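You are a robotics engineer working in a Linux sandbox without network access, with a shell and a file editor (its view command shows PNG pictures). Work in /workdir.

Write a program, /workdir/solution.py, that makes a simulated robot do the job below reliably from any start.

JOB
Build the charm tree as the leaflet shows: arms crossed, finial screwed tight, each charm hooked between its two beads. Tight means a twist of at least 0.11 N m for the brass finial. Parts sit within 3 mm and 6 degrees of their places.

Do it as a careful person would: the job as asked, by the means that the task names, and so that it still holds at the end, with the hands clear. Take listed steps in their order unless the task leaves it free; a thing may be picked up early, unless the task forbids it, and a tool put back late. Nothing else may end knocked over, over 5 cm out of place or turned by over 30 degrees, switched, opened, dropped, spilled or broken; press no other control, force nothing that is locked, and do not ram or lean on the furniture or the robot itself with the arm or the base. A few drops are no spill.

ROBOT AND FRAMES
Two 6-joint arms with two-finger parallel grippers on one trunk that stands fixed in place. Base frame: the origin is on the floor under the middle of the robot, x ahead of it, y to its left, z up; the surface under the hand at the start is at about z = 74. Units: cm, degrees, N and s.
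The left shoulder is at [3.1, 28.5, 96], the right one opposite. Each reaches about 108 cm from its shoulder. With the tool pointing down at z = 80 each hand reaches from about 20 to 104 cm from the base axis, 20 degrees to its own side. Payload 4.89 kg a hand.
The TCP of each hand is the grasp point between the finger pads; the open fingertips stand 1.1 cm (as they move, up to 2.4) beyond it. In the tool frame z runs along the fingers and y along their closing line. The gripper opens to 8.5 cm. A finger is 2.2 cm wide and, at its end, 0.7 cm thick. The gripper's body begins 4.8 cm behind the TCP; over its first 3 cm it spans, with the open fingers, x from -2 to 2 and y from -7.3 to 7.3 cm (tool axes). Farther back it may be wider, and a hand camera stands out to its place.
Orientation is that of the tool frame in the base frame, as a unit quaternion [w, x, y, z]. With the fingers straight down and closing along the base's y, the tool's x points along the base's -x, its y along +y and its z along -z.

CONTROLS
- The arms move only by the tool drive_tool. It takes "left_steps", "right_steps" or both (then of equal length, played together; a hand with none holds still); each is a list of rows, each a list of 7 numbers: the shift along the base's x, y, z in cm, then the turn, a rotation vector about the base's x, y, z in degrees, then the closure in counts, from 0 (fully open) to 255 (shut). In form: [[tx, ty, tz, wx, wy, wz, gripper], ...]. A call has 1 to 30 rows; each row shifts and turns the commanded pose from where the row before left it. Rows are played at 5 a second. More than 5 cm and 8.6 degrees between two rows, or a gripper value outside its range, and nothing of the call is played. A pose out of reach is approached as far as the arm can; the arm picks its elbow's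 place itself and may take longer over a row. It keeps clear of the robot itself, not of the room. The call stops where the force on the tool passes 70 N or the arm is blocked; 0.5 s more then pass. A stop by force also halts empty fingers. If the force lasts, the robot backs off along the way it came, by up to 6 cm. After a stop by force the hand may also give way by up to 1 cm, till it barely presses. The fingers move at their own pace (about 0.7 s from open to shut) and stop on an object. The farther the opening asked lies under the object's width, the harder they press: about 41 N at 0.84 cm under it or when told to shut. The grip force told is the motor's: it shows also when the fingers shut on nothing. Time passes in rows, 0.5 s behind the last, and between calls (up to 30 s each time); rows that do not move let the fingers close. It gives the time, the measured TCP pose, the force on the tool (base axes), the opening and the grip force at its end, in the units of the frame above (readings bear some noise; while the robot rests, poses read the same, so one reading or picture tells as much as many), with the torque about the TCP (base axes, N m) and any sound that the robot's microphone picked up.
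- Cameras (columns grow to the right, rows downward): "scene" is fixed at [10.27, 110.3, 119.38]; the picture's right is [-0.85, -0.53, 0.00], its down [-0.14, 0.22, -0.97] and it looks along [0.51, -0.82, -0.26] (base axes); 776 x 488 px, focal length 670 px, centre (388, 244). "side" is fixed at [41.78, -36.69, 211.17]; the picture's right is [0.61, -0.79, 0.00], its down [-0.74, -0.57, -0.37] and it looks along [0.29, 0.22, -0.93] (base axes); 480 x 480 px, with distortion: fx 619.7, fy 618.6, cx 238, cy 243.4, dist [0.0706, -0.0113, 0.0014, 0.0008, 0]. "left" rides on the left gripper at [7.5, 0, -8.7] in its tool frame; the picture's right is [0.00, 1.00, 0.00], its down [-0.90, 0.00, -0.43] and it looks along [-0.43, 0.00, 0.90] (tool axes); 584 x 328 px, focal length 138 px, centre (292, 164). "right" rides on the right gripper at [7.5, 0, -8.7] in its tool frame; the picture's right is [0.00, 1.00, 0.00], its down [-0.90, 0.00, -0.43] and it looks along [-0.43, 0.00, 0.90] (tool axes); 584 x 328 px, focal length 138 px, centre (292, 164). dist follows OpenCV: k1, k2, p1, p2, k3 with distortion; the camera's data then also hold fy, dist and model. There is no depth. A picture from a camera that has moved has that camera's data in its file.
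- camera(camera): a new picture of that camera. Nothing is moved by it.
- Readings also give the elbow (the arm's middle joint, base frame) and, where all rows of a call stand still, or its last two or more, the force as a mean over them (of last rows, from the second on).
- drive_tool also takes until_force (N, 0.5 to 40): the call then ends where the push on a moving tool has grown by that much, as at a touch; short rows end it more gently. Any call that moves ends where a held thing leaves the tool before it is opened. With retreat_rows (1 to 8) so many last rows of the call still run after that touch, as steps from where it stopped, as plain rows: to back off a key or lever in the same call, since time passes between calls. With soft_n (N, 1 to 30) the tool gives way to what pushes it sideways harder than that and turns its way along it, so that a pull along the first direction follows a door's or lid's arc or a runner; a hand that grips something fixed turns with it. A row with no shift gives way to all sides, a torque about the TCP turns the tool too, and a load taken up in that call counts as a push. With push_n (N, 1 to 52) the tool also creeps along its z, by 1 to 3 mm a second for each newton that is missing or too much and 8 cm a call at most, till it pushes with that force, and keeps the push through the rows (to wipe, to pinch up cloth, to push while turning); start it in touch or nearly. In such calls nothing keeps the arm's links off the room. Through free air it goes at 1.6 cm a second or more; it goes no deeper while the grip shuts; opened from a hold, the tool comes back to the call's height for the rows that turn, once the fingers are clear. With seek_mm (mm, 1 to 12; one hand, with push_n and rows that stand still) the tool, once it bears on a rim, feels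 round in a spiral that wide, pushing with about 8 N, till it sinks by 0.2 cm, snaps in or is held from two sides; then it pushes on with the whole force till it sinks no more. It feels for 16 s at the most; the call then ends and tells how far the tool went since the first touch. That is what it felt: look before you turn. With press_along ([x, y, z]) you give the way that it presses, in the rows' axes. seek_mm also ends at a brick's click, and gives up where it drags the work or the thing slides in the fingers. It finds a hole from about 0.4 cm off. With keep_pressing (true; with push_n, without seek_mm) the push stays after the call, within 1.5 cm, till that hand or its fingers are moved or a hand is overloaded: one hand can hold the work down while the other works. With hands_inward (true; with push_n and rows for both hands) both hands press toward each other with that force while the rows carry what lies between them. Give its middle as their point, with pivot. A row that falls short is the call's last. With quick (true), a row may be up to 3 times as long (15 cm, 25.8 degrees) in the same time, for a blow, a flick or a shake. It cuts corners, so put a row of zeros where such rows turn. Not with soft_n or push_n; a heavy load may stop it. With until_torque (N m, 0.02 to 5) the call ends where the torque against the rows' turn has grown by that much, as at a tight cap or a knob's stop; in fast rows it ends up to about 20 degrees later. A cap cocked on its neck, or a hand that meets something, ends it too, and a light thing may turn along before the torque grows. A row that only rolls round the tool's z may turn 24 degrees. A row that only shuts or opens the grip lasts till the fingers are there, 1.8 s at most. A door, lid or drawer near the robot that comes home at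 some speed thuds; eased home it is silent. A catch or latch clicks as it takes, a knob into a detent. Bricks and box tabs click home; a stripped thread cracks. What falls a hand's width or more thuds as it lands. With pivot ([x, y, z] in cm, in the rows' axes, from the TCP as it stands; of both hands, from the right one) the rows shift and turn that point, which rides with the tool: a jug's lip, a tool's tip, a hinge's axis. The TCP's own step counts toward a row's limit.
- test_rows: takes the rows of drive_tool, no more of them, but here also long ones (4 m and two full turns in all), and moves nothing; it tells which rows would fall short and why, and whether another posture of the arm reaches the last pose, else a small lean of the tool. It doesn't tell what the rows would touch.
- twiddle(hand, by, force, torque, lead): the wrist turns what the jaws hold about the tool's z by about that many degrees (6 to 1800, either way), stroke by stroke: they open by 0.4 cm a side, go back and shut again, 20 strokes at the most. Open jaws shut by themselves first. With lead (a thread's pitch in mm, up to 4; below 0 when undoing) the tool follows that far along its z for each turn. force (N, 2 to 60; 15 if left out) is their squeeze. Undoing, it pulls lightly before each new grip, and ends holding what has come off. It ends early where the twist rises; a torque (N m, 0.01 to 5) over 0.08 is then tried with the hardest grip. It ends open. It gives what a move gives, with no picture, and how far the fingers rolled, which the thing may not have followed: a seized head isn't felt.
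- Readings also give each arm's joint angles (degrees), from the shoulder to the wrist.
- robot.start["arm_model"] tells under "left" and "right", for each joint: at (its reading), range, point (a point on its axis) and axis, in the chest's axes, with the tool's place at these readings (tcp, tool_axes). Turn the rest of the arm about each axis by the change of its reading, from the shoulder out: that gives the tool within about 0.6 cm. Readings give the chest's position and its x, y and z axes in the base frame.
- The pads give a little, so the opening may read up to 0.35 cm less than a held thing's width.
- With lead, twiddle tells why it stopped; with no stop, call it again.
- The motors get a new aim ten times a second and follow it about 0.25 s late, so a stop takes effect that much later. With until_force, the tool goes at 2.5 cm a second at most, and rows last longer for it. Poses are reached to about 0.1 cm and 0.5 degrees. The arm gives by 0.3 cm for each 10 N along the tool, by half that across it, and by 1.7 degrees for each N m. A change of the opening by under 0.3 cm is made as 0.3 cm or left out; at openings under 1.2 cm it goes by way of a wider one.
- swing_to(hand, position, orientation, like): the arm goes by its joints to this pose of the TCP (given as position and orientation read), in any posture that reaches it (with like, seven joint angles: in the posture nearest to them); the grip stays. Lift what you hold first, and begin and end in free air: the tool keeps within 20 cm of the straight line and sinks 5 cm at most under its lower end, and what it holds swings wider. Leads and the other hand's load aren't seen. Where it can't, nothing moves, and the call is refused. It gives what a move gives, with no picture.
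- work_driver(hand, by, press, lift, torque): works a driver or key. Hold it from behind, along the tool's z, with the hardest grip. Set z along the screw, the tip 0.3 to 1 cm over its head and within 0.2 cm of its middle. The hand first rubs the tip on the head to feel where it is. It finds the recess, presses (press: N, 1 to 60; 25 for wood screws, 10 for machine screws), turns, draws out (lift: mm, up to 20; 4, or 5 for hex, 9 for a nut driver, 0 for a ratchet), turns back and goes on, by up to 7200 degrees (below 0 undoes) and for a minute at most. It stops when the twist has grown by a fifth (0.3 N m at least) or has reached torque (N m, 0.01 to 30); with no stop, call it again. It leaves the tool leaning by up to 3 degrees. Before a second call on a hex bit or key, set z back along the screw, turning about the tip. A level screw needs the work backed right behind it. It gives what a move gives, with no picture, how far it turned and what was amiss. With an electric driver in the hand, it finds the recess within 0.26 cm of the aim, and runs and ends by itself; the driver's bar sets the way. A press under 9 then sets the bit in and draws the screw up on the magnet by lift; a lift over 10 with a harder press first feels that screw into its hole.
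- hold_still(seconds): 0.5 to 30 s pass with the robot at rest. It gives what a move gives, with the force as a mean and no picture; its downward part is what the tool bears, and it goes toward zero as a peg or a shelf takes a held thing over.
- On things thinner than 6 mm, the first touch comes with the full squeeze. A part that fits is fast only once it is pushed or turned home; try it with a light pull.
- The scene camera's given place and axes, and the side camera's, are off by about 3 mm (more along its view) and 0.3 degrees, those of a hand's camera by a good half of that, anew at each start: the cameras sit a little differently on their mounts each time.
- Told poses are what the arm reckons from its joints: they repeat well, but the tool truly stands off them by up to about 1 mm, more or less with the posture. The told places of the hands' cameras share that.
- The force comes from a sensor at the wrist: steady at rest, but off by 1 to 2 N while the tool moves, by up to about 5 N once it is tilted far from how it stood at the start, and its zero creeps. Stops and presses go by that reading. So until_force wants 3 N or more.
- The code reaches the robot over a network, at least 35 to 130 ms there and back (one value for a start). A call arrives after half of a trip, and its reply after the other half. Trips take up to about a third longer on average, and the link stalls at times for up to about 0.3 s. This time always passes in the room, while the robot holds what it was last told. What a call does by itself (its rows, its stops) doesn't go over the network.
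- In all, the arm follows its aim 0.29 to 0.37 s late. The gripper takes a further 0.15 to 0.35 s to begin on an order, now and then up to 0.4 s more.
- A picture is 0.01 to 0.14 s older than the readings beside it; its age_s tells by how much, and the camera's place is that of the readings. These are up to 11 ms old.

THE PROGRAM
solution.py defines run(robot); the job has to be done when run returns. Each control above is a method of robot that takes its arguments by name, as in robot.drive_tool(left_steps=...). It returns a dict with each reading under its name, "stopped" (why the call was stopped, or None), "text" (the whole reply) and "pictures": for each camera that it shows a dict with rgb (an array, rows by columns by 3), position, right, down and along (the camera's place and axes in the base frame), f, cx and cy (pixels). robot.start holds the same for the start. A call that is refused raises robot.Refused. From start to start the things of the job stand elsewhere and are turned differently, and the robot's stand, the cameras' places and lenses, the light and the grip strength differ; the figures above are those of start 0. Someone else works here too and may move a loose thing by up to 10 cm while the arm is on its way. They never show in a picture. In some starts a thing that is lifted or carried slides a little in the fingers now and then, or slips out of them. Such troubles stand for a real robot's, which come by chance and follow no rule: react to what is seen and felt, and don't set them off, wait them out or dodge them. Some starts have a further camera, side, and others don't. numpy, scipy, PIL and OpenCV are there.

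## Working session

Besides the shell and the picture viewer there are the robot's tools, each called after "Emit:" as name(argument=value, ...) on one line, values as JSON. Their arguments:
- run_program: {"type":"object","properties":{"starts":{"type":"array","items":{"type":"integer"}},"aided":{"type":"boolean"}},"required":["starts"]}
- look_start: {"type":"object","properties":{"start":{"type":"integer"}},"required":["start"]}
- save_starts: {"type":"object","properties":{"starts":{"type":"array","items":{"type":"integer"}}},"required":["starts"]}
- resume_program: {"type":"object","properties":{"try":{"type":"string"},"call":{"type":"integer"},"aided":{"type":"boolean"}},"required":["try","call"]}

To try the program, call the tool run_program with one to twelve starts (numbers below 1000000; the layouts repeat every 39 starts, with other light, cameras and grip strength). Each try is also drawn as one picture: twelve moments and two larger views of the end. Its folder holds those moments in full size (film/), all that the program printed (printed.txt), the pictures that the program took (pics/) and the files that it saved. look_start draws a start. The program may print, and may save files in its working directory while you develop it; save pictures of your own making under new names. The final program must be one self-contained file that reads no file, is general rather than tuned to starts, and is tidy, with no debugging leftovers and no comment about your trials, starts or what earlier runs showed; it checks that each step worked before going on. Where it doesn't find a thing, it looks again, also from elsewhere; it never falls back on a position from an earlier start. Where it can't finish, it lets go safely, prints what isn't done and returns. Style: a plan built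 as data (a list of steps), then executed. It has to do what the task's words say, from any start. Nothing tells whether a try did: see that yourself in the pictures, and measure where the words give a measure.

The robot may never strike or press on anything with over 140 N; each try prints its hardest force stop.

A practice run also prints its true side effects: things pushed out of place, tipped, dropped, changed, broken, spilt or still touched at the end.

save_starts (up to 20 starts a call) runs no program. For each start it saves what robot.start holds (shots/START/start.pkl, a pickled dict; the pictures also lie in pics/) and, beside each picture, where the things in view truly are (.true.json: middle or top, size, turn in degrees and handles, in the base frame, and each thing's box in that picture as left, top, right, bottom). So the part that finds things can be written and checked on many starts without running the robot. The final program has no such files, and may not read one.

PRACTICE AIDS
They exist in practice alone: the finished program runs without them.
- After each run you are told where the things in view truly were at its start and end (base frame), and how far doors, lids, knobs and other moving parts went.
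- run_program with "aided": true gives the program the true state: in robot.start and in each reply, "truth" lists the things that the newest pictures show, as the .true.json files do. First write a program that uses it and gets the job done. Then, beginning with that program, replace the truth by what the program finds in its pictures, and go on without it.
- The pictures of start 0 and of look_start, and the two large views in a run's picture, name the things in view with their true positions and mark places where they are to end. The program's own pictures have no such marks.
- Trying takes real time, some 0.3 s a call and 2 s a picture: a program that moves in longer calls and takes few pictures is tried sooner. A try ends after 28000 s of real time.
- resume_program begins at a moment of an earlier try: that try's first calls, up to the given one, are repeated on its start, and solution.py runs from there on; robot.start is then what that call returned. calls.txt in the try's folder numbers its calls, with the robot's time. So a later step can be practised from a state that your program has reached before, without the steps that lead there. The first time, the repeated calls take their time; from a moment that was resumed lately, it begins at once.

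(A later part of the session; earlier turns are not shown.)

Emit:
run_program(starts=[5001,5004,5007,5010,5013,5016,5019,5022,5025,5028,5031,5034])

```text
start 5001: the program ran to its end; ended at 840 s after 313 calls; force stops 0; side effects: none; picture: runs/033_start5001/film.png
truly, at the start (base frame, cm): round black foot middle [90.9, 10.8, 75.8], turned -7.0 degrees; red mast middle [93.3, 29.4, 85.8], turned -119.0 degrees; beaded arm middle [74.5, 32.1, 74.7], turned -92.0 degrees; beaded arm middle [83.2, 37.2, 74.7], turned -84.0 degrees; red spacer middle [73.6, 8.5, 76.0], turned -49.0 degrees; yellow pouch charm middle [84.0, -6.9, 79.9], turned -97.0 degrees; yellow pouch charm middle [76.0, -13.9, 79.9], turned -97.0 degrees; red ball charm middle [70.1, -5.1, 79.9], turned -97.0 degrees; red ball charm middle [90.9, -7.8, 79.9], turned -97.0 degrees; green pouch charm middle [82.9, -14.8, 79.9], turned -97.0 degrees; green pouch charm middle [77.0, -6.0, 79.9], turned -97.0 degrees; blue ball charm middle [69.1, -13.0, 79.9], turned -97.0 degrees; blue ball charm middle [89.9, -15.7, 79.9], turned -97.0 degrees; brass finial middle [104.4, 45.0, 75.7], turned -107.0 degrees; charm block middle [80.0, -10.4, 75.5], turned -97.0 degrees
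truly, at the end (base frame, cm): round black foot middle [83.4, 13.5, 75.8], turned 0.0 degrees; red mast middle [83.4, 13.4, 86.8], turned -90.0 degrees; beaded arm middle [83.3, 13.4, 96.2], turned 180.0 degrees; beaded arm middle [83.4, 13.4, 90.8], turned -90.0 degrees; red spacer middle [83.4, 13.4, 93.5], turned -50.0 degrees; yellow pouch charm middle [83.2, 7.7, 85.9], turned 0.0 degrees; yellow pouch charm middle [83.4, 19.1, 85.9], turned -1.0 degrees; red ball charm middle [83.4, 24.8, 85.9], turned 0.0 degrees; red ball charm middle [83.1, 2.2, 85.9], turned 0.0 degrees; green pouch charm middle [89.0, 13.4, 91.3], turned -90.0 degrees; green pouch charm middle [77.8, 13.4, 91.3], turned -90.0 degrees; blue ball charm middle [94.4, 13.2, 91.3], turned -90.0 degrees; blue ball charm middle [72.0, 13.3, 91.3], turned -90.0 degrees; brass finial middle [83.4, 13.4, 98.6], turned -155.0 degrees
The charm tree is built.

start 5004: the program ran to its end; ended at 866 s after 313 calls; force stops 0; side effects: none; picture: runs/033_start5004/film.png
truly, at the start (base frame, cm): round black foot middle [76.1, 4.1, 75.8], turned 81.0 degrees; red mast middle [95.4, 16.3, 85.8], turned -80.0 degrees; beaded arm middle [67.2, 30.8, 74.7], turned -88.0 degrees; beaded arm middle [76.1, 28.9, 74.7], turned -85.0 degrees; red spacer middle [83.0, 18.1, 76.0], turned -170.0 degrees; yellow pouch charm middle [83.0, -9.6, 79.9], turned -86.0 degrees; yellow pouch charm middle [76.6, -18.1, 79.9], turned -86.0 degrees; red ball charm middle [69.1, -10.6, 79.9], turned -86.0 degrees; red ball charm middle [90.0, -9.1, 79.9], turned -86.0 degrees; green pouch charm middle [83.6, -17.6, 79.9], turned -86.0 degrees; green pouch charm middle [76.0, -10.1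, 79.9], turned -86.0 degrees; blue ball charm middle [69.6, -18.5, 79.9], turned -86.0 degrees; blue ball charm middle [90.6, -17.1, 79.9], turned -86.0 degrees; brass finial middle [82.1, 29.0, 75.7], turned -102.0 degrees; charm block middle [79.8, -13.8, 75.5], turned -86.0 degrees
truly, at the end (base frame, cm): round black foot middle [67.9, 7.4, 75.8], turned 45.0 degrees; red mast middle [67.9, 7.4, 86.8], turned -134.0 degrees; beaded arm middle [67.9, 7.5, 96.2], turned -135.0 degrees; beaded arm middle [67.9, 7.4, 90.8], turned -45.0 degrees; red spacer middle [67.9, 7.5, 93.5], turned 177.0 degrees; yellow pouch charm middle [71.9, 3.3, 85.9], turned 45.0 degrees; yellow pouch charm middle [63.9, 11.2, 85.9], turned 45.0 degrees; red ball charm middle [60.0, 15.2, 85.9], turned 46.0 degrees; red ball charm middle [76.2, -0.4, 85.9], turned 46.0 degrees; green pouch charm middle [72.0, 11.3, 91.3], turned -45.0 degrees; green pouch charm middle [64.1, 3.4, 91.3], turned -45.0 degrees; blue ball charm middle [60.1, -0.6, 91.3], turned -45.0 degrees; blue ball charm middle [75.8, 15.1, 91.3], turned -45.0 degrees; brass finial middle [67.9, 7.4, 98.6], turned -152.0 degrees
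The charm tree is built.

start 5007: the program ran to its end; ended at 887 s after 341 calls; force stops 0; side effects: none; picture: runs/033_start5007/film.png
truly, at the start (base frame, cm): round black foot middle [73.9, 2.1, 75.8], turned 80.0 degrees; red mast middle [88.9, 15.1, 85.8], turned -78.0 degrees; beaded arm middle [68.9, 29.1, 74.7], turned -86.0 degrees; beaded arm middle [79.3, 28.2, 74.7], turned -101.0 degrees; red spacer middle [93.4, 0.9, 76.0], turned 36.0 degrees; yellow pouch charm middle [80.1, -18.8, 79.9], turned -64.0 degrees; yellow pouch charm middle [77.4, -29.1, 79.9], turned -64.0 degrees; red ball charm middle [67.6, -25.1, 79.9], turned -64.0 degrees; red ball charm middle [86.4, -15.7, 79.9], turned -64.0 degrees; green pouch charm middle [83.7, -26.0, 79.9], turned -64.0 degrees; green pouch charm middle [73.8, -21.9, 79.9], turned -64.0 degrees; blue ball charm middle [71.1, -32.2, 79.9], turned -64.0 degrees; blue ball charm middle [89.9, -22.9, 79.9], turned -64.0 degrees; brass finial middle [89.9, 28.6, 75.7], turned -156.0 degrees; charm block middle [78.7, -24.0, 75.5], turned -64.0 degrees
truly, at the end (base frame, cm): round black foot middle [72.5, -3.0, 75.8], turned 90.0 degrees; red mast middle [72.5, -3.0, 86.8], turned -91.0 degrees; beaded arm middle [72.5, -3.0, 90.8], turned -91.0 degrees; beaded arm middle [72.5, -2.9, 96.2], turned 179.0 degrees; red spacer middle [72.5, -2.9, 93.5], turned -7.0 degrees; yellow pouch charm middle [72.7, 2.7, 85.9], turned -1.0 degrees; yellow pouch charm middle [72.3, -8.6, 85.9], turned -2.0 degrees; red ball charm middle [72.4, -14.2, 85.9], turned -1.0 degrees; red ball charm middle [72.9, 8.3, 85.9], turned -1.0 degrees; green pouch charm middle [78.2, -3.2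, 91.3], turned -91.0 degrees; green pouch charm middle [67.0, -3.0, 91.3], turned -91.0 degrees; blue ball charm middle [61.2, -2.8, 91.3], turned -91.0 degrees; blue ball charm middle [83.7, -3.2, 91.3], turned -91.0 degrees; brass finial middle [72.5, -3.0, 98.6], turned 138.0 degrees
foot: the foot has slipped out
The charm tree is built.

start 5010: the program ran to its end; ended at 1108 s after 416 calls; force stops 0; side effects: none; picture: runs/033_start5010/film.png
truly, at the start (base frame, cm): round black foot middle [70.3, 7.6, 75.8], turned -175.0 degrees; red mast middle [97.6, 18.1, 85.8], turned -111.0 degrees; beaded arm middle [67.6, 36.8, 74.7], turned -96.0 degrees; beaded arm middle [75.2, 32.7, 74.7], turned -94.0 degrees; red spacer middle [89.9, 33.7, 76.0], turned 6.0 degrees; yellow pouch charm middle [82.4, -5.8, 79.9], turned -94.0 degrees; yellow pouch charm middle [74.9, -13.3, 79.9], turned -94.0 degrees; red ball charm middle [68.4, -4.9, 79.9], turned -94.0 degrees; red ball charm middle [89.4, -6.2, 79.9], turned -94.0 degrees; green pouch charm middle [81.9, -13.7, 79.9], turned -94.0 degrees; green pouch charm middle [75.4, -5.3, 79.9], turned -94.0 degrees; blue ball charm middle [67.9, -12.9, 79.9], turned -94.0 degrees; blue ball charm middle [88.8, -14.2, 79.9], turned -94.0 degrees; brass finial middle [96.9, 41.4, 75.7], turned -73.0 degrees; charm block middle [78.6, -9.5, 75.5], turned -94.0 degrees; mast block middle [97.6, 18.1, 75.3], turned -111.0 degrees
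truly, at the end (base frame, cm): round black foot middle [67.9, 9.0, 75.8], turned -135.0 degrees; red mast middle [67.9, 9.0, 86.8], turned -135.0 degrees; beaded arm middle [67.9, 8.9, 96.2], turned -135.0 degrees; beaded arm middle [67.9, 8.9, 90.8], turned -45.0 degrees; red spacer middle [67.9, 8.9, 93.5], turned 128.0 degrees; yellow pouch charm middle [71.8, 4.8, 85.9], turned 44.0 degrees; yellow pouch charm middle [63.9, 13.0, 85.9], turned 45.0 degrees; red ball charm middle [60.0, 16.9, 85.9], turned 45.0 degrees; red ball charm middle [76.0, 0.9, 85.9], turned 45.0 degrees; green pouch charm middle [64.0, 5.0, 91.3], turned -45.0 degrees; green pouch charm middle [71.8, 13.0, 91.3], turned -45.0 degrees; blue ball charm middle [59.9, 1.2, 91.3], turned -46.0 degrees; blue ball charm middle [75.9, 16.6, 91.3], turned -45.0 degrees; brass finial middle [67.9, 9.0, 98.6], turned -126.0 degrees
spacer: the spacer has slipped out
finial: the finial has slipped out
The charm tree is built.

start 5013: the program ran to its end; ended at 902 s after 317 calls; force stops 0; side effects: none; picture: runs/033_start5013/film.png
truly, at the start (base frame, cm): round black foot middle [81.1, 9.9, 75.8], turned -101.0 degrees; red mast middle [93.9, 29.8, 85.8], turned -100.0 degrees; beaded arm middle [71.4, 36.4, 74.7], turned -81.0 degrees; beaded arm middle [83.9, 37.2, 74.7], turned -82.0 degrees; red spacer middle [101.4, 15.8, 76.0], turned 63.0 degrees; yellow pouch charm middle [84.0, -8.3, 79.9], turned -75.0 degrees; yellow pouch charm middle [79.3, -17.8, 79.9], turned -75.0 degrees; red ball charm middle [70.5, -11.9, 79.9], turned -75.0 degrees; red ball charm middle [90.7, -6.4, 79.9], turned -75.0 degrees; green pouch charm middle [86.1, -16.0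, 79.9], turned -75.0 degrees; green pouch charm middle [77.2, -10.1, 79.9], turned -75.0 degrees; blue ball charm middle [72.6, -19.7, 79.9], turned -75.0 degrees; blue ball charm middle [92.8, -14.1, 79.9], turned -75.0 degrees; brass finial middle [108.1, 30.8, 75.7], turned 113.0 degrees; mast block middle [93.9, 29.8, 75.3], turned -100.0 degrees; charm block middle [81.7, -13.0, 75.5], turned -75.0 degrees
truly, at the end (base frame, cm): round black foot middle [76.1, 9.0, 75.8], turned -90.0 degrees; red mast middle [76.0, 9.0, 86.8], turned -90.0 degrees; beaded arm middle [76.0, 9.0, 96.2], turned 180.0 degrees; beaded arm middle [76.0, 8.9, 90.8], turned -90.0 degrees; red spacer middle [76.0, 9.0, 93.5], turned 2.0 degrees; yellow pouch charm middle [76.2, 14.5, 85.9], turned 0.0 degrees; yellow pouch charm middle [76.1, 3.4, 85.9], turned 0.0 degrees; red ball charm middle [76.2, 20.4, 85.9], turned 0.0 degrees; red ball charm middle [76.1, -2.2, 85.9], turned 0.0 degrees; green pouch charm middle [70.5, 8.9, 91.3], turned -90.0 degrees; green pouch charm middle [81.6, 9.1, 91.3], turned -91.0 degrees; blue ball charm middle [87.2, 8.7, 91.3], turned -91.0 degrees; blue ball charm middle [64.6, 9.1, 91.3], turned -90.0 degrees; brass finial middle [76.0, 9.0, 98.6], turned 8.0 degrees
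The charm tree is built.

start 5016: the program ran to its end; ended at 943 s after 343 calls; force stops 0; side effects: none; picture: runs/033_start5016/film.png
truly, at the start (base frame, cm): round black foot middle [86.0, 0.0, 75.8], turned -81.0 degrees; red mast middle [107.4, 11.3, 85.8], turned -69.0 degrees; beaded arm middle [73.0, 33.7, 74.7], turned -83.0 degrees; beaded arm middle [81.4, 31.8, 74.7], turned -91.0 degrees; red spacer middle [92.0, 20.0, 76.0], turned -90.0 degrees; yellow pouch charm middle [87.8, -17.0, 79.9], turned -95.0 degrees; yellow pouch charm middle [80.1, -24.3, 79.9], turned -95.0 degrees; red ball charm middle [73.8, -15.7, 79.9], turned -95.0 degrees; red ball charm middle [94.8, -17.6, 79.9], turned -95.0 degrees; green pouch charm middle [87.1, -24.9, 79.9], turned -95.0 degrees; green pouch charm middle [80.8, -16.3, 79.9], turned -95.0 degrees; blue ball charm middle [73.1, -23.7, 79.9], turned -95.0 degrees; blue ball charm middle [94.0, -25.6, 79.9], turned -95.0 degrees; brass finial middle [91.0, 37.1, 75.7], turned -63.0 degrees; charm block middle [83.9, -20.6, 75.5], turned -95.0 degrees
truly, at the end (base frame, cm): round black foot middle [76.0, 0.0, 75.8], turned -135.0 degrees; red mast middle [76.0, 0.0, 86.8], turned -136.0 degrees; beaded arm middle [76.0, 0.0, 90.8], turned -46.0 degrees; beaded arm middle [76.0, 0.0, 96.2], turned -137.0 degrees; red spacer middle [76.0, 0.0, 93.5], turned -108.0 degrees; yellow pouch charm middle [80.0, -4.0, 85.9], turned 43.0 degrees; yellow pouch charm middle [72.2, 4.2, 85.9], turned 43.0 degrees; red ball charm middle [68.2, 7.9, 85.9], turned 43.0 degrees; red ball charm middle [83.7, -8.3, 85.9], turned 43.0 degrees; green pouch charm middle [72.0, -3.9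, 91.3], turned -46.0 degrees; green pouch charm middle [80.0, 3.9, 91.3], turned -47.0 degrees; blue ball charm middle [67.8, -7.8, 91.3], turned -47.0 degrees; blue ball charm middle [84.1, 7.4, 91.3], turned -47.0 degrees; brass finial middle [76.0, 0.0, 98.6], turned -131.0 degrees
foot: the foot has slipped out
The charm tree is built.

start 5019: the program ran to its end; ended at 860 s after 319 calls; force stops 0; side effects: none; picture: runs/033_start5019/film.png
truly, at the start (base frame, cm): round black foot middle [84.4, 4.0, 75.8], turned 96.0 degrees; red mast middle [93.2, 23.9, 85.8], turned -61.0 degrees; beaded arm middle [69.1, 34.1, 74.7], turned 87.0 degrees; beaded arm middle [75.3, 26.4, 74.7], turned -96.0 degrees; red spacer middle [66.7, 10.3, 76.0], turned -33.0 degrees; yellow pouch charm middle [78.7, -12.4, 79.9], turned -84.0 degrees; yellow pouch charm middle [72.6, -21.1, 79.9], turned -84.0 degrees; red ball charm middle [64.7, -13.9, 79.9], turned -84.0 degrees; red ball charm middle [85.6, -11.6, 79.9], turned -84.0 degrees; green pouch charm middle [79.5, -20.3, 79.9], turned -84.0 degrees; green pouch charm middle [71.7, -13.1, 79.9], turned -84.0 degrees; blue ball charm middle [65.6, -21.8, 79.9], turned -84.0 degrees; blue ball charm middle [86.5, -19.6, 79.9], turned -84.0 degrees; brass finial middle [84.6, 27.8, 75.7], turned -117.0 degrees; charm block middle [75.6, -16.7, 75.5], turned -84.0 degrees
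truly, at the end (base frame, cm): round black foot middle [77.4, 6.0, 75.8], turned 90.0 degrees; red mast middle [77.4, 6.0, 86.8], turned -89.0 degrees; beaded arm middle [77.4, 6.0, 96.2], turned 0.0 degrees; beaded arm middle [77.4, 5.9, 90.8], turned -89.0 degrees; red spacer middle [77.4, 5.9, 93.5], turned -34.0 degrees; yellow pouch charm middle [77.2, 11.7, 85.9], turned -179.0 degrees; yellow pouch charm middle [77.5, 0.4, 85.9], turned -179.0 degrees; red ball charm middle [77.1, 17.1, 85.9], turned -179.0 degrees; red ball charm middle [77.4, -5.1, 85.9], turned -180.0 degrees; green pouch charm middle [83.1, 6.1, 91.3], turned 90.0 degrees; green pouch charm middle [71.9, 5.9, 91.3], turned 90.0 degrees; blue ball charm middle [88.7, 6.2, 91.3], turned 90.0 degrees; blue ball charm middle [66.3, 5.8, 91.3], turned 90.0 degrees; brass finial middle [77.4, 6.0, 98.6], turned -172.0 degrees
The charm tree is built.

start 5022: the program ran to its end; ended at 817 s after 309 calls; force stops 0; side effects: none; picture: runs/033_start5022/film.png
truly, at the start (base frame, cm): round black foot middle [85.4, 2.9, 75.8], turned 79.0 degrees; red mast middle [93.6, 25.5, 85.8], turned -59.0 degrees; beaded arm middle [65.4, 29.0, 74.7], turned -98.0 degrees; beaded arm middle [77.7, 29.7, 74.7], turned -90.0 degrees; red spacer middle [70.2, 11.8, 76.0], turned 38.0 degrees; yellow pouch charm middle [84.6, -18.5, 79.9], turned -98.0 degrees; yellow pouch charm middle [76.6, -25.4, 79.9], turned -98.0 degrees; red ball charm middle [70.8, -16.5, 79.9], turned -98.0 degrees; red ball charm middle [91.6, -19.4, 79.9], turned -98.0 degrees; green pouch charm middle [83.5, -26.4, 79.9], turned -98.0 degrees; green pouch charm middle [77.7, -17.5, 79.9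], turned -98.0 degrees; blue ball charm middle [69.6, -24.4, 79.9], turned -98.0 degrees; blue ball charm middle [90.4, -27.4, 79.9], turned -98.0 degrees; brass finial middle [85.0, 39.1, 75.7], turned 2.0 degrees; charm block middle [80.6, -21.9, 75.5], turned -98.0 degrees
truly, at the end (base frame, cm): round black foot middle [75.5, 0.0, 75.8], turned 45.0 degrees; red mast middle [75.5, 0.0, 86.8], turned -136.0 degrees; beaded arm middle [75.5, -0.1, 96.2], turned -137.0 degrees; beaded arm middle [75.5, -0.1, 90.8], turned -46.0 degrees; red spacer middle [75.4, 0.0, 93.5], turned 96.0 degrees; yellow pouch charm middle [79.4, -4.3, 85.9], turned 44.0 degrees; yellow pouch charm middle [71.6, 3.8, 85.9], turned 44.0 degrees; red ball charm middle [67.9, 8.0, 85.9], turned 44.0 degrees; red ball charm middle [83.2, -8.4, 85.9], turned 44.0 degrees; green pouch charm middle [79.4, 3.8, 91.3], turned -46.0 degrees; green pouch charm middle [71.5, -4.0, 91.3], turned -47.0 degrees; blue ball charm middle [67.4, -8.0, 91.3], turned -47.0 degrees; blue ball charm middle [83.3, 7.6, 91.3], turned -46.0 degrees; brass finial middle [75.5, 0.0, 98.6], turned -66.0 degrees
The charm tree is built.

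start 5025: the program ran to its end; ended at 809 s after 309 calls; force stops 0; side effects: none; picture: runs/033_start5025/film.png
truly, at the start (base frame, cm): round black foot middle [76.8, 4.0, 75.8], turned 70.0 degrees; red mast middle [103.1, 16.9, 85.8], turned -105.0 degrees; beaded arm middle [70.1, 34.2, 74.7], turned -86.0 degrees; beaded arm middle [84.7, 29.5, 74.7], turned -70.0 degrees; red spacer middle [93.5, 34.5, 76.0], turned -78.0 degrees; yellow pouch charm middle [77.7, -16.4, 79.9], turned -60.0 degrees; yellow pouch charm middle [75.7, -26.8, 79.9], turned -60.0 degrees; red ball charm middle [65.6, -23.4, 79.9], turned -60.0 degrees; red ball charm middle [83.8, -12.9, 79.9], turned -60.0 degrees; green pouch charm middle [81.7, -23.3, 79.9], turned -60.0 degrees; green pouch charm middle [71.7, -19.9, 79.9], turned -60.0 degrees; blue ball charm middle [69.6, -30.3, 79.9], turned -60.0 degrees; blue ball charm middle [87.8, -19.8, 79.9], turned -60.0 degrees; brass finial middle [98.3, 26.4, 75.7], turned -13.0 degrees; charm block middle [76.7, -21.6, 75.5], turned -60.0 degrees
truly, at the end (base frame, cm): round black foot middle [70.9, 0.0, 75.8], turned 90.0 degrees; red mast middle [70.8, 0.0, 86.8], turned 179.0 degrees; beaded arm middle [70.8, 0.0, 96.2], turned 179.0 degrees; beaded arm middle [70.9, 0.0, 90.8], turned -91.0 degrees; red spacer middle [70.9, 0.0, 93.5], turned -110.0 degrees; yellow pouch charm middle [71.1, 5.6, 85.9], turned -1.0 degrees; yellow pouch charm middle [70.9, -5.6, 85.9], turned -1.0 degrees; red ball charm middle [70.9, -11.4, 85.9], turned -1.0 degrees; red ball charm middle [71.2, 11.2, 85.9], turned -1.0 degrees; green pouch charm middle [65.2, -0.1, 91.3], turned -90.0 degrees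; green pouch charm middle [76.5, -0.3, 91.3], turned -91.0 degrees; blue ball charm middle [59.6, 0.0, 91.3], turned -91.0 degrees; blue ball charm middle [82.0, -0.3, 91.3], turned -91.0 degrees; brass finial middle [70.8, 0.0, 98.6], turned -83.0 degrees
The charm tree is built.

start 5028: the program ran to its end; ended at 862 s after 314 calls; force stops 0; side effects: none; picture: runs/033_start5028/film.png
truly, at the start (base frame, cm): round black foot middle [77.9, -4.9, 75.8], turned 127.0 degrees; red mast middle [93.8, 19.4, 85.8], turned -79.0 degrees; beaded arm middle [64.1, 15.7, 74.7], turned -92.0 degrees; beaded arm middle [79.9, 27.1, 74.7], turned -95.0 degrees; red spacer middle [91.7, 40.6, 76.0], turned 95.0 degrees; yellow pouch charm middle [84.1, -23.2, 79.9], turned -100.0 degrees; yellow pouch charm middle [75.8, -29.8, 79.9], turned -100.0 degrees; red ball charm middle [70.3, -20.7, 79.9], turned -100.0 degrees; red ball charm middle [91.0, -24.4, 79.9], turned -100.0 degrees; green pouch charm middle [82.7, -31.1, 79.9], turned -100.0 degrees; green pouch charm middle [77.2, -21.9, 79.9], turned -100.0 degrees; blue ball charm middle [68.9, -28.6, 79.9], turned -100.0 degrees; blue ball charm middle [89.6, -32.3, 79.9], turned -100.0 degrees; brass finial middle [88.4, 28.1, 75.7], turned -128.0 degrees; charm block middle [79.9, -26.5, 75.5], turned -100.0 degrees
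truly, at the end (base frame, cm): round black foot middle [75.3, -1.6, 75.8], turned 135.0 degrees; red mast middle [75.3, -1.6, 86.8], turned -134.0 degrees; beaded arm middle [75.3, -1.5, 96.2], turned 46.0 degrees; beaded arm middle [75.3, -1.5, 90.8], turned -44.0 degrees; red spacer middle [75.3, -1.6, 93.5], turned 64.0 degrees; yellow pouch charm middle [79.5, -5.3, 85.9], turned 46.0 degrees; yellow pouch charm middle [71.2, 2.4, 85.9], turned 46.0 degrees; red ball charm middle [67.2, 6.2, 85.9], turned 46.0 degrees; red ball charm middle [83.2, -9.3, 85.9], turned 47.0 degrees; green pouch charm middle [79.3, 2.5, 91.3], turned -44.0 degrees; green pouch charm middle [71.5, -5.7, 91.3], turned -44.0 degrees; blue ball charm middle [67.5, -9.7, 91.3], turned -45.0 degrees; blue ball charm middle [83.0, 6.5, 91.3], turned -44.0 degrees; brass finial middle [75.3, -1.6, 98.6], turned 168.0 degrees
The charm tree is built.

start 5031: the program ran to its end; ended at 883 s after 321 calls; force stops 0; side effects: none; picture: runs/033_start5031/film.png
truly, at the start (base frame, cm): round black foot middle [82.2, -1.1, 75.8], turned -90.0 degrees; red mast middle [87.4, 13.2, 85.8], turned -62.0 degrees; beaded arm middle [69.3, 27.1, 74.7], turned -95.0 degrees; beaded arm middle [84.3, 32.4, 74.7], turned -104.0 degrees; red spacer middle [78.8, 12.2, 76.0], turned 34.0 degrees; yellow pouch charm middle [78.1, -14.2, 79.9], turned -83.0 degrees; yellow pouch charm middle [72.1, -23.0, 79.9], turned -83.0 degrees; red ball charm middle [64.2, -15.8, 79.9], turned -83.0 degrees; red ball charm middle [85.1, -13.3, 79.9], turned -83.0 degrees; green pouch charm middle [79.1, -22.1, 79.9], turned -83.0 degrees; green pouch charm middle [71.2, -15.0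, 79.9], turned -83.0 degrees; blue ball charm middle [65.2, -23.8, 79.9], turned -83.0 degrees; blue ball charm middle [86.0, -21.3, 79.9], turned -83.0 degrees; brass finial middle [103.8, 29.1, 75.7], turned -91.0 degrees; charm block middle [75.1, -18.6, 75.5], turned -83.0 degrees; mast block middle [87.4, 13.2, 75.3], turned -62.0 degrees
truly, at the end (base frame, cm): round black foot middle [70.9, 0.0, 75.8], turned -45.0 degrees; red mast middle [70.9, 0.0, 86.8], turned -46.0 degrees; beaded arm middle [70.9, -0.1, 90.8], turned -47.0 degrees; beaded arm middle [70.9, 0.0, 96.2], turned -137.0 degrees; red spacer middle [70.9, -0.1, 93.5], turned 14.0 degrees; yellow pouch charm middle [74.9, -4.4, 85.9], turned 43.0 degrees; yellow pouch charm middle [67.1, 4.0, 85.9], turned 44.0 degrees; red ball charm middle [63.2, 8.1, 85.9], turned 44.0 degrees; red ball charm middle [78.6, -8.4, 85.9], turned 44.0 degrees; green pouch charm middle [75.0, 3.8, 91.3], turned -47.0 degrees; green pouch charm middle [67.0, -4.0, 91.3], turned -46.0 degrees; blue ball charm middle [62.6, -7.7, 91.3], turned -46.0 degrees; blue ball charm middle [78.9, 7.7, 91.3], turned -46.0 degrees; brass finial middle [70.9, 0.0, 98.6], turned 139.0 degrees
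The charm tree is built.

start 5034: the program ran to its end; ended at 847 s after 311 calls; force stops 0; side effects: none; picture: runs/033_start5034/film.png
truly, at the start (base frame, cm): round black foot middle [81.6, -0.8, 75.8], turned -124.0 degrees; red mast middle [104.3, 12.6, 85.8], turned -81.0 degrees; beaded arm middle [82.3, 29.6, 74.7], turned -83.0 degrees; beaded arm middle [72.7, 31.2, 74.7], turned -92.0 degrees; red spacer middle [102.1, 22.6, 76.0], turned 174.0 degrees; yellow pouch charm middle [83.7, -17.4, 79.9], turned -94.0 degrees; yellow pouch charm middle [76.2, -24.9, 79.9], turned -94.0 degrees; red ball charm middle [69.8, -16.4, 79.9], turned -94.0 degrees; red ball charm middle [90.7, -17.8, 79.9], turned -94.0 degrees; green pouch charm middle [83.2, -25.4, 79.9], turned -94.0 degrees; green pouch charm middle [76.7, -16.9, 79.9], turned -94.0 degrees; blue ball charm middle [69.2, -24.4, 79.9], turned -94.0 degrees; blue ball charm middle [90.2, -25.8, 79.9], turned -94.0 degrees; brass finial middle [93.5, 28.6, 75.7], turned -95.0 degrees; charm block middle [80.0, -21.1, 75.5], turned -94.0 degrees
truly, at the end (base frame, cm): round black foot middle [75.4, 0.1, 75.8], turned -135.0 degrees; red mast middle [75.4, 0.1, 86.8], turned -134.0 degrees; beaded arm middle [75.4, 0.1, 90.8], turned -44.0 degrees; beaded arm middle [75.4, 0.1, 96.2], turned -134.0 degrees; red spacer middle [75.3, 0.1, 93.5], turned 61.0 degrees; yellow pouch charm middle [79.5, -3.7, 85.9], turned 46.0 degrees; yellow pouch charm middle [71.4, 4.1, 85.9], turned 46.0 degrees; red ball charm middle [67.4, 8.0, 85.9], turned 46.0 degrees; red ball charm middle [83.3, -7.8, 85.9], turned 46.0 degrees; green pouch charm middle [79.4,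 4.0, 91.3], turned -44.0 degrees; green pouch charm middle [71.6, -4.0, 91.3], turned -44.0 degrees; blue ball charm middle [67.6, -8.1, 91.3], turned -44.0 degrees; blue ball charm middle [83.1, 8.0, 91.3], turned -44.0 degrees; brass finial middle [75.4, 0.1, 98.6], turned -142.0 degrees
The charm tree is built.
```

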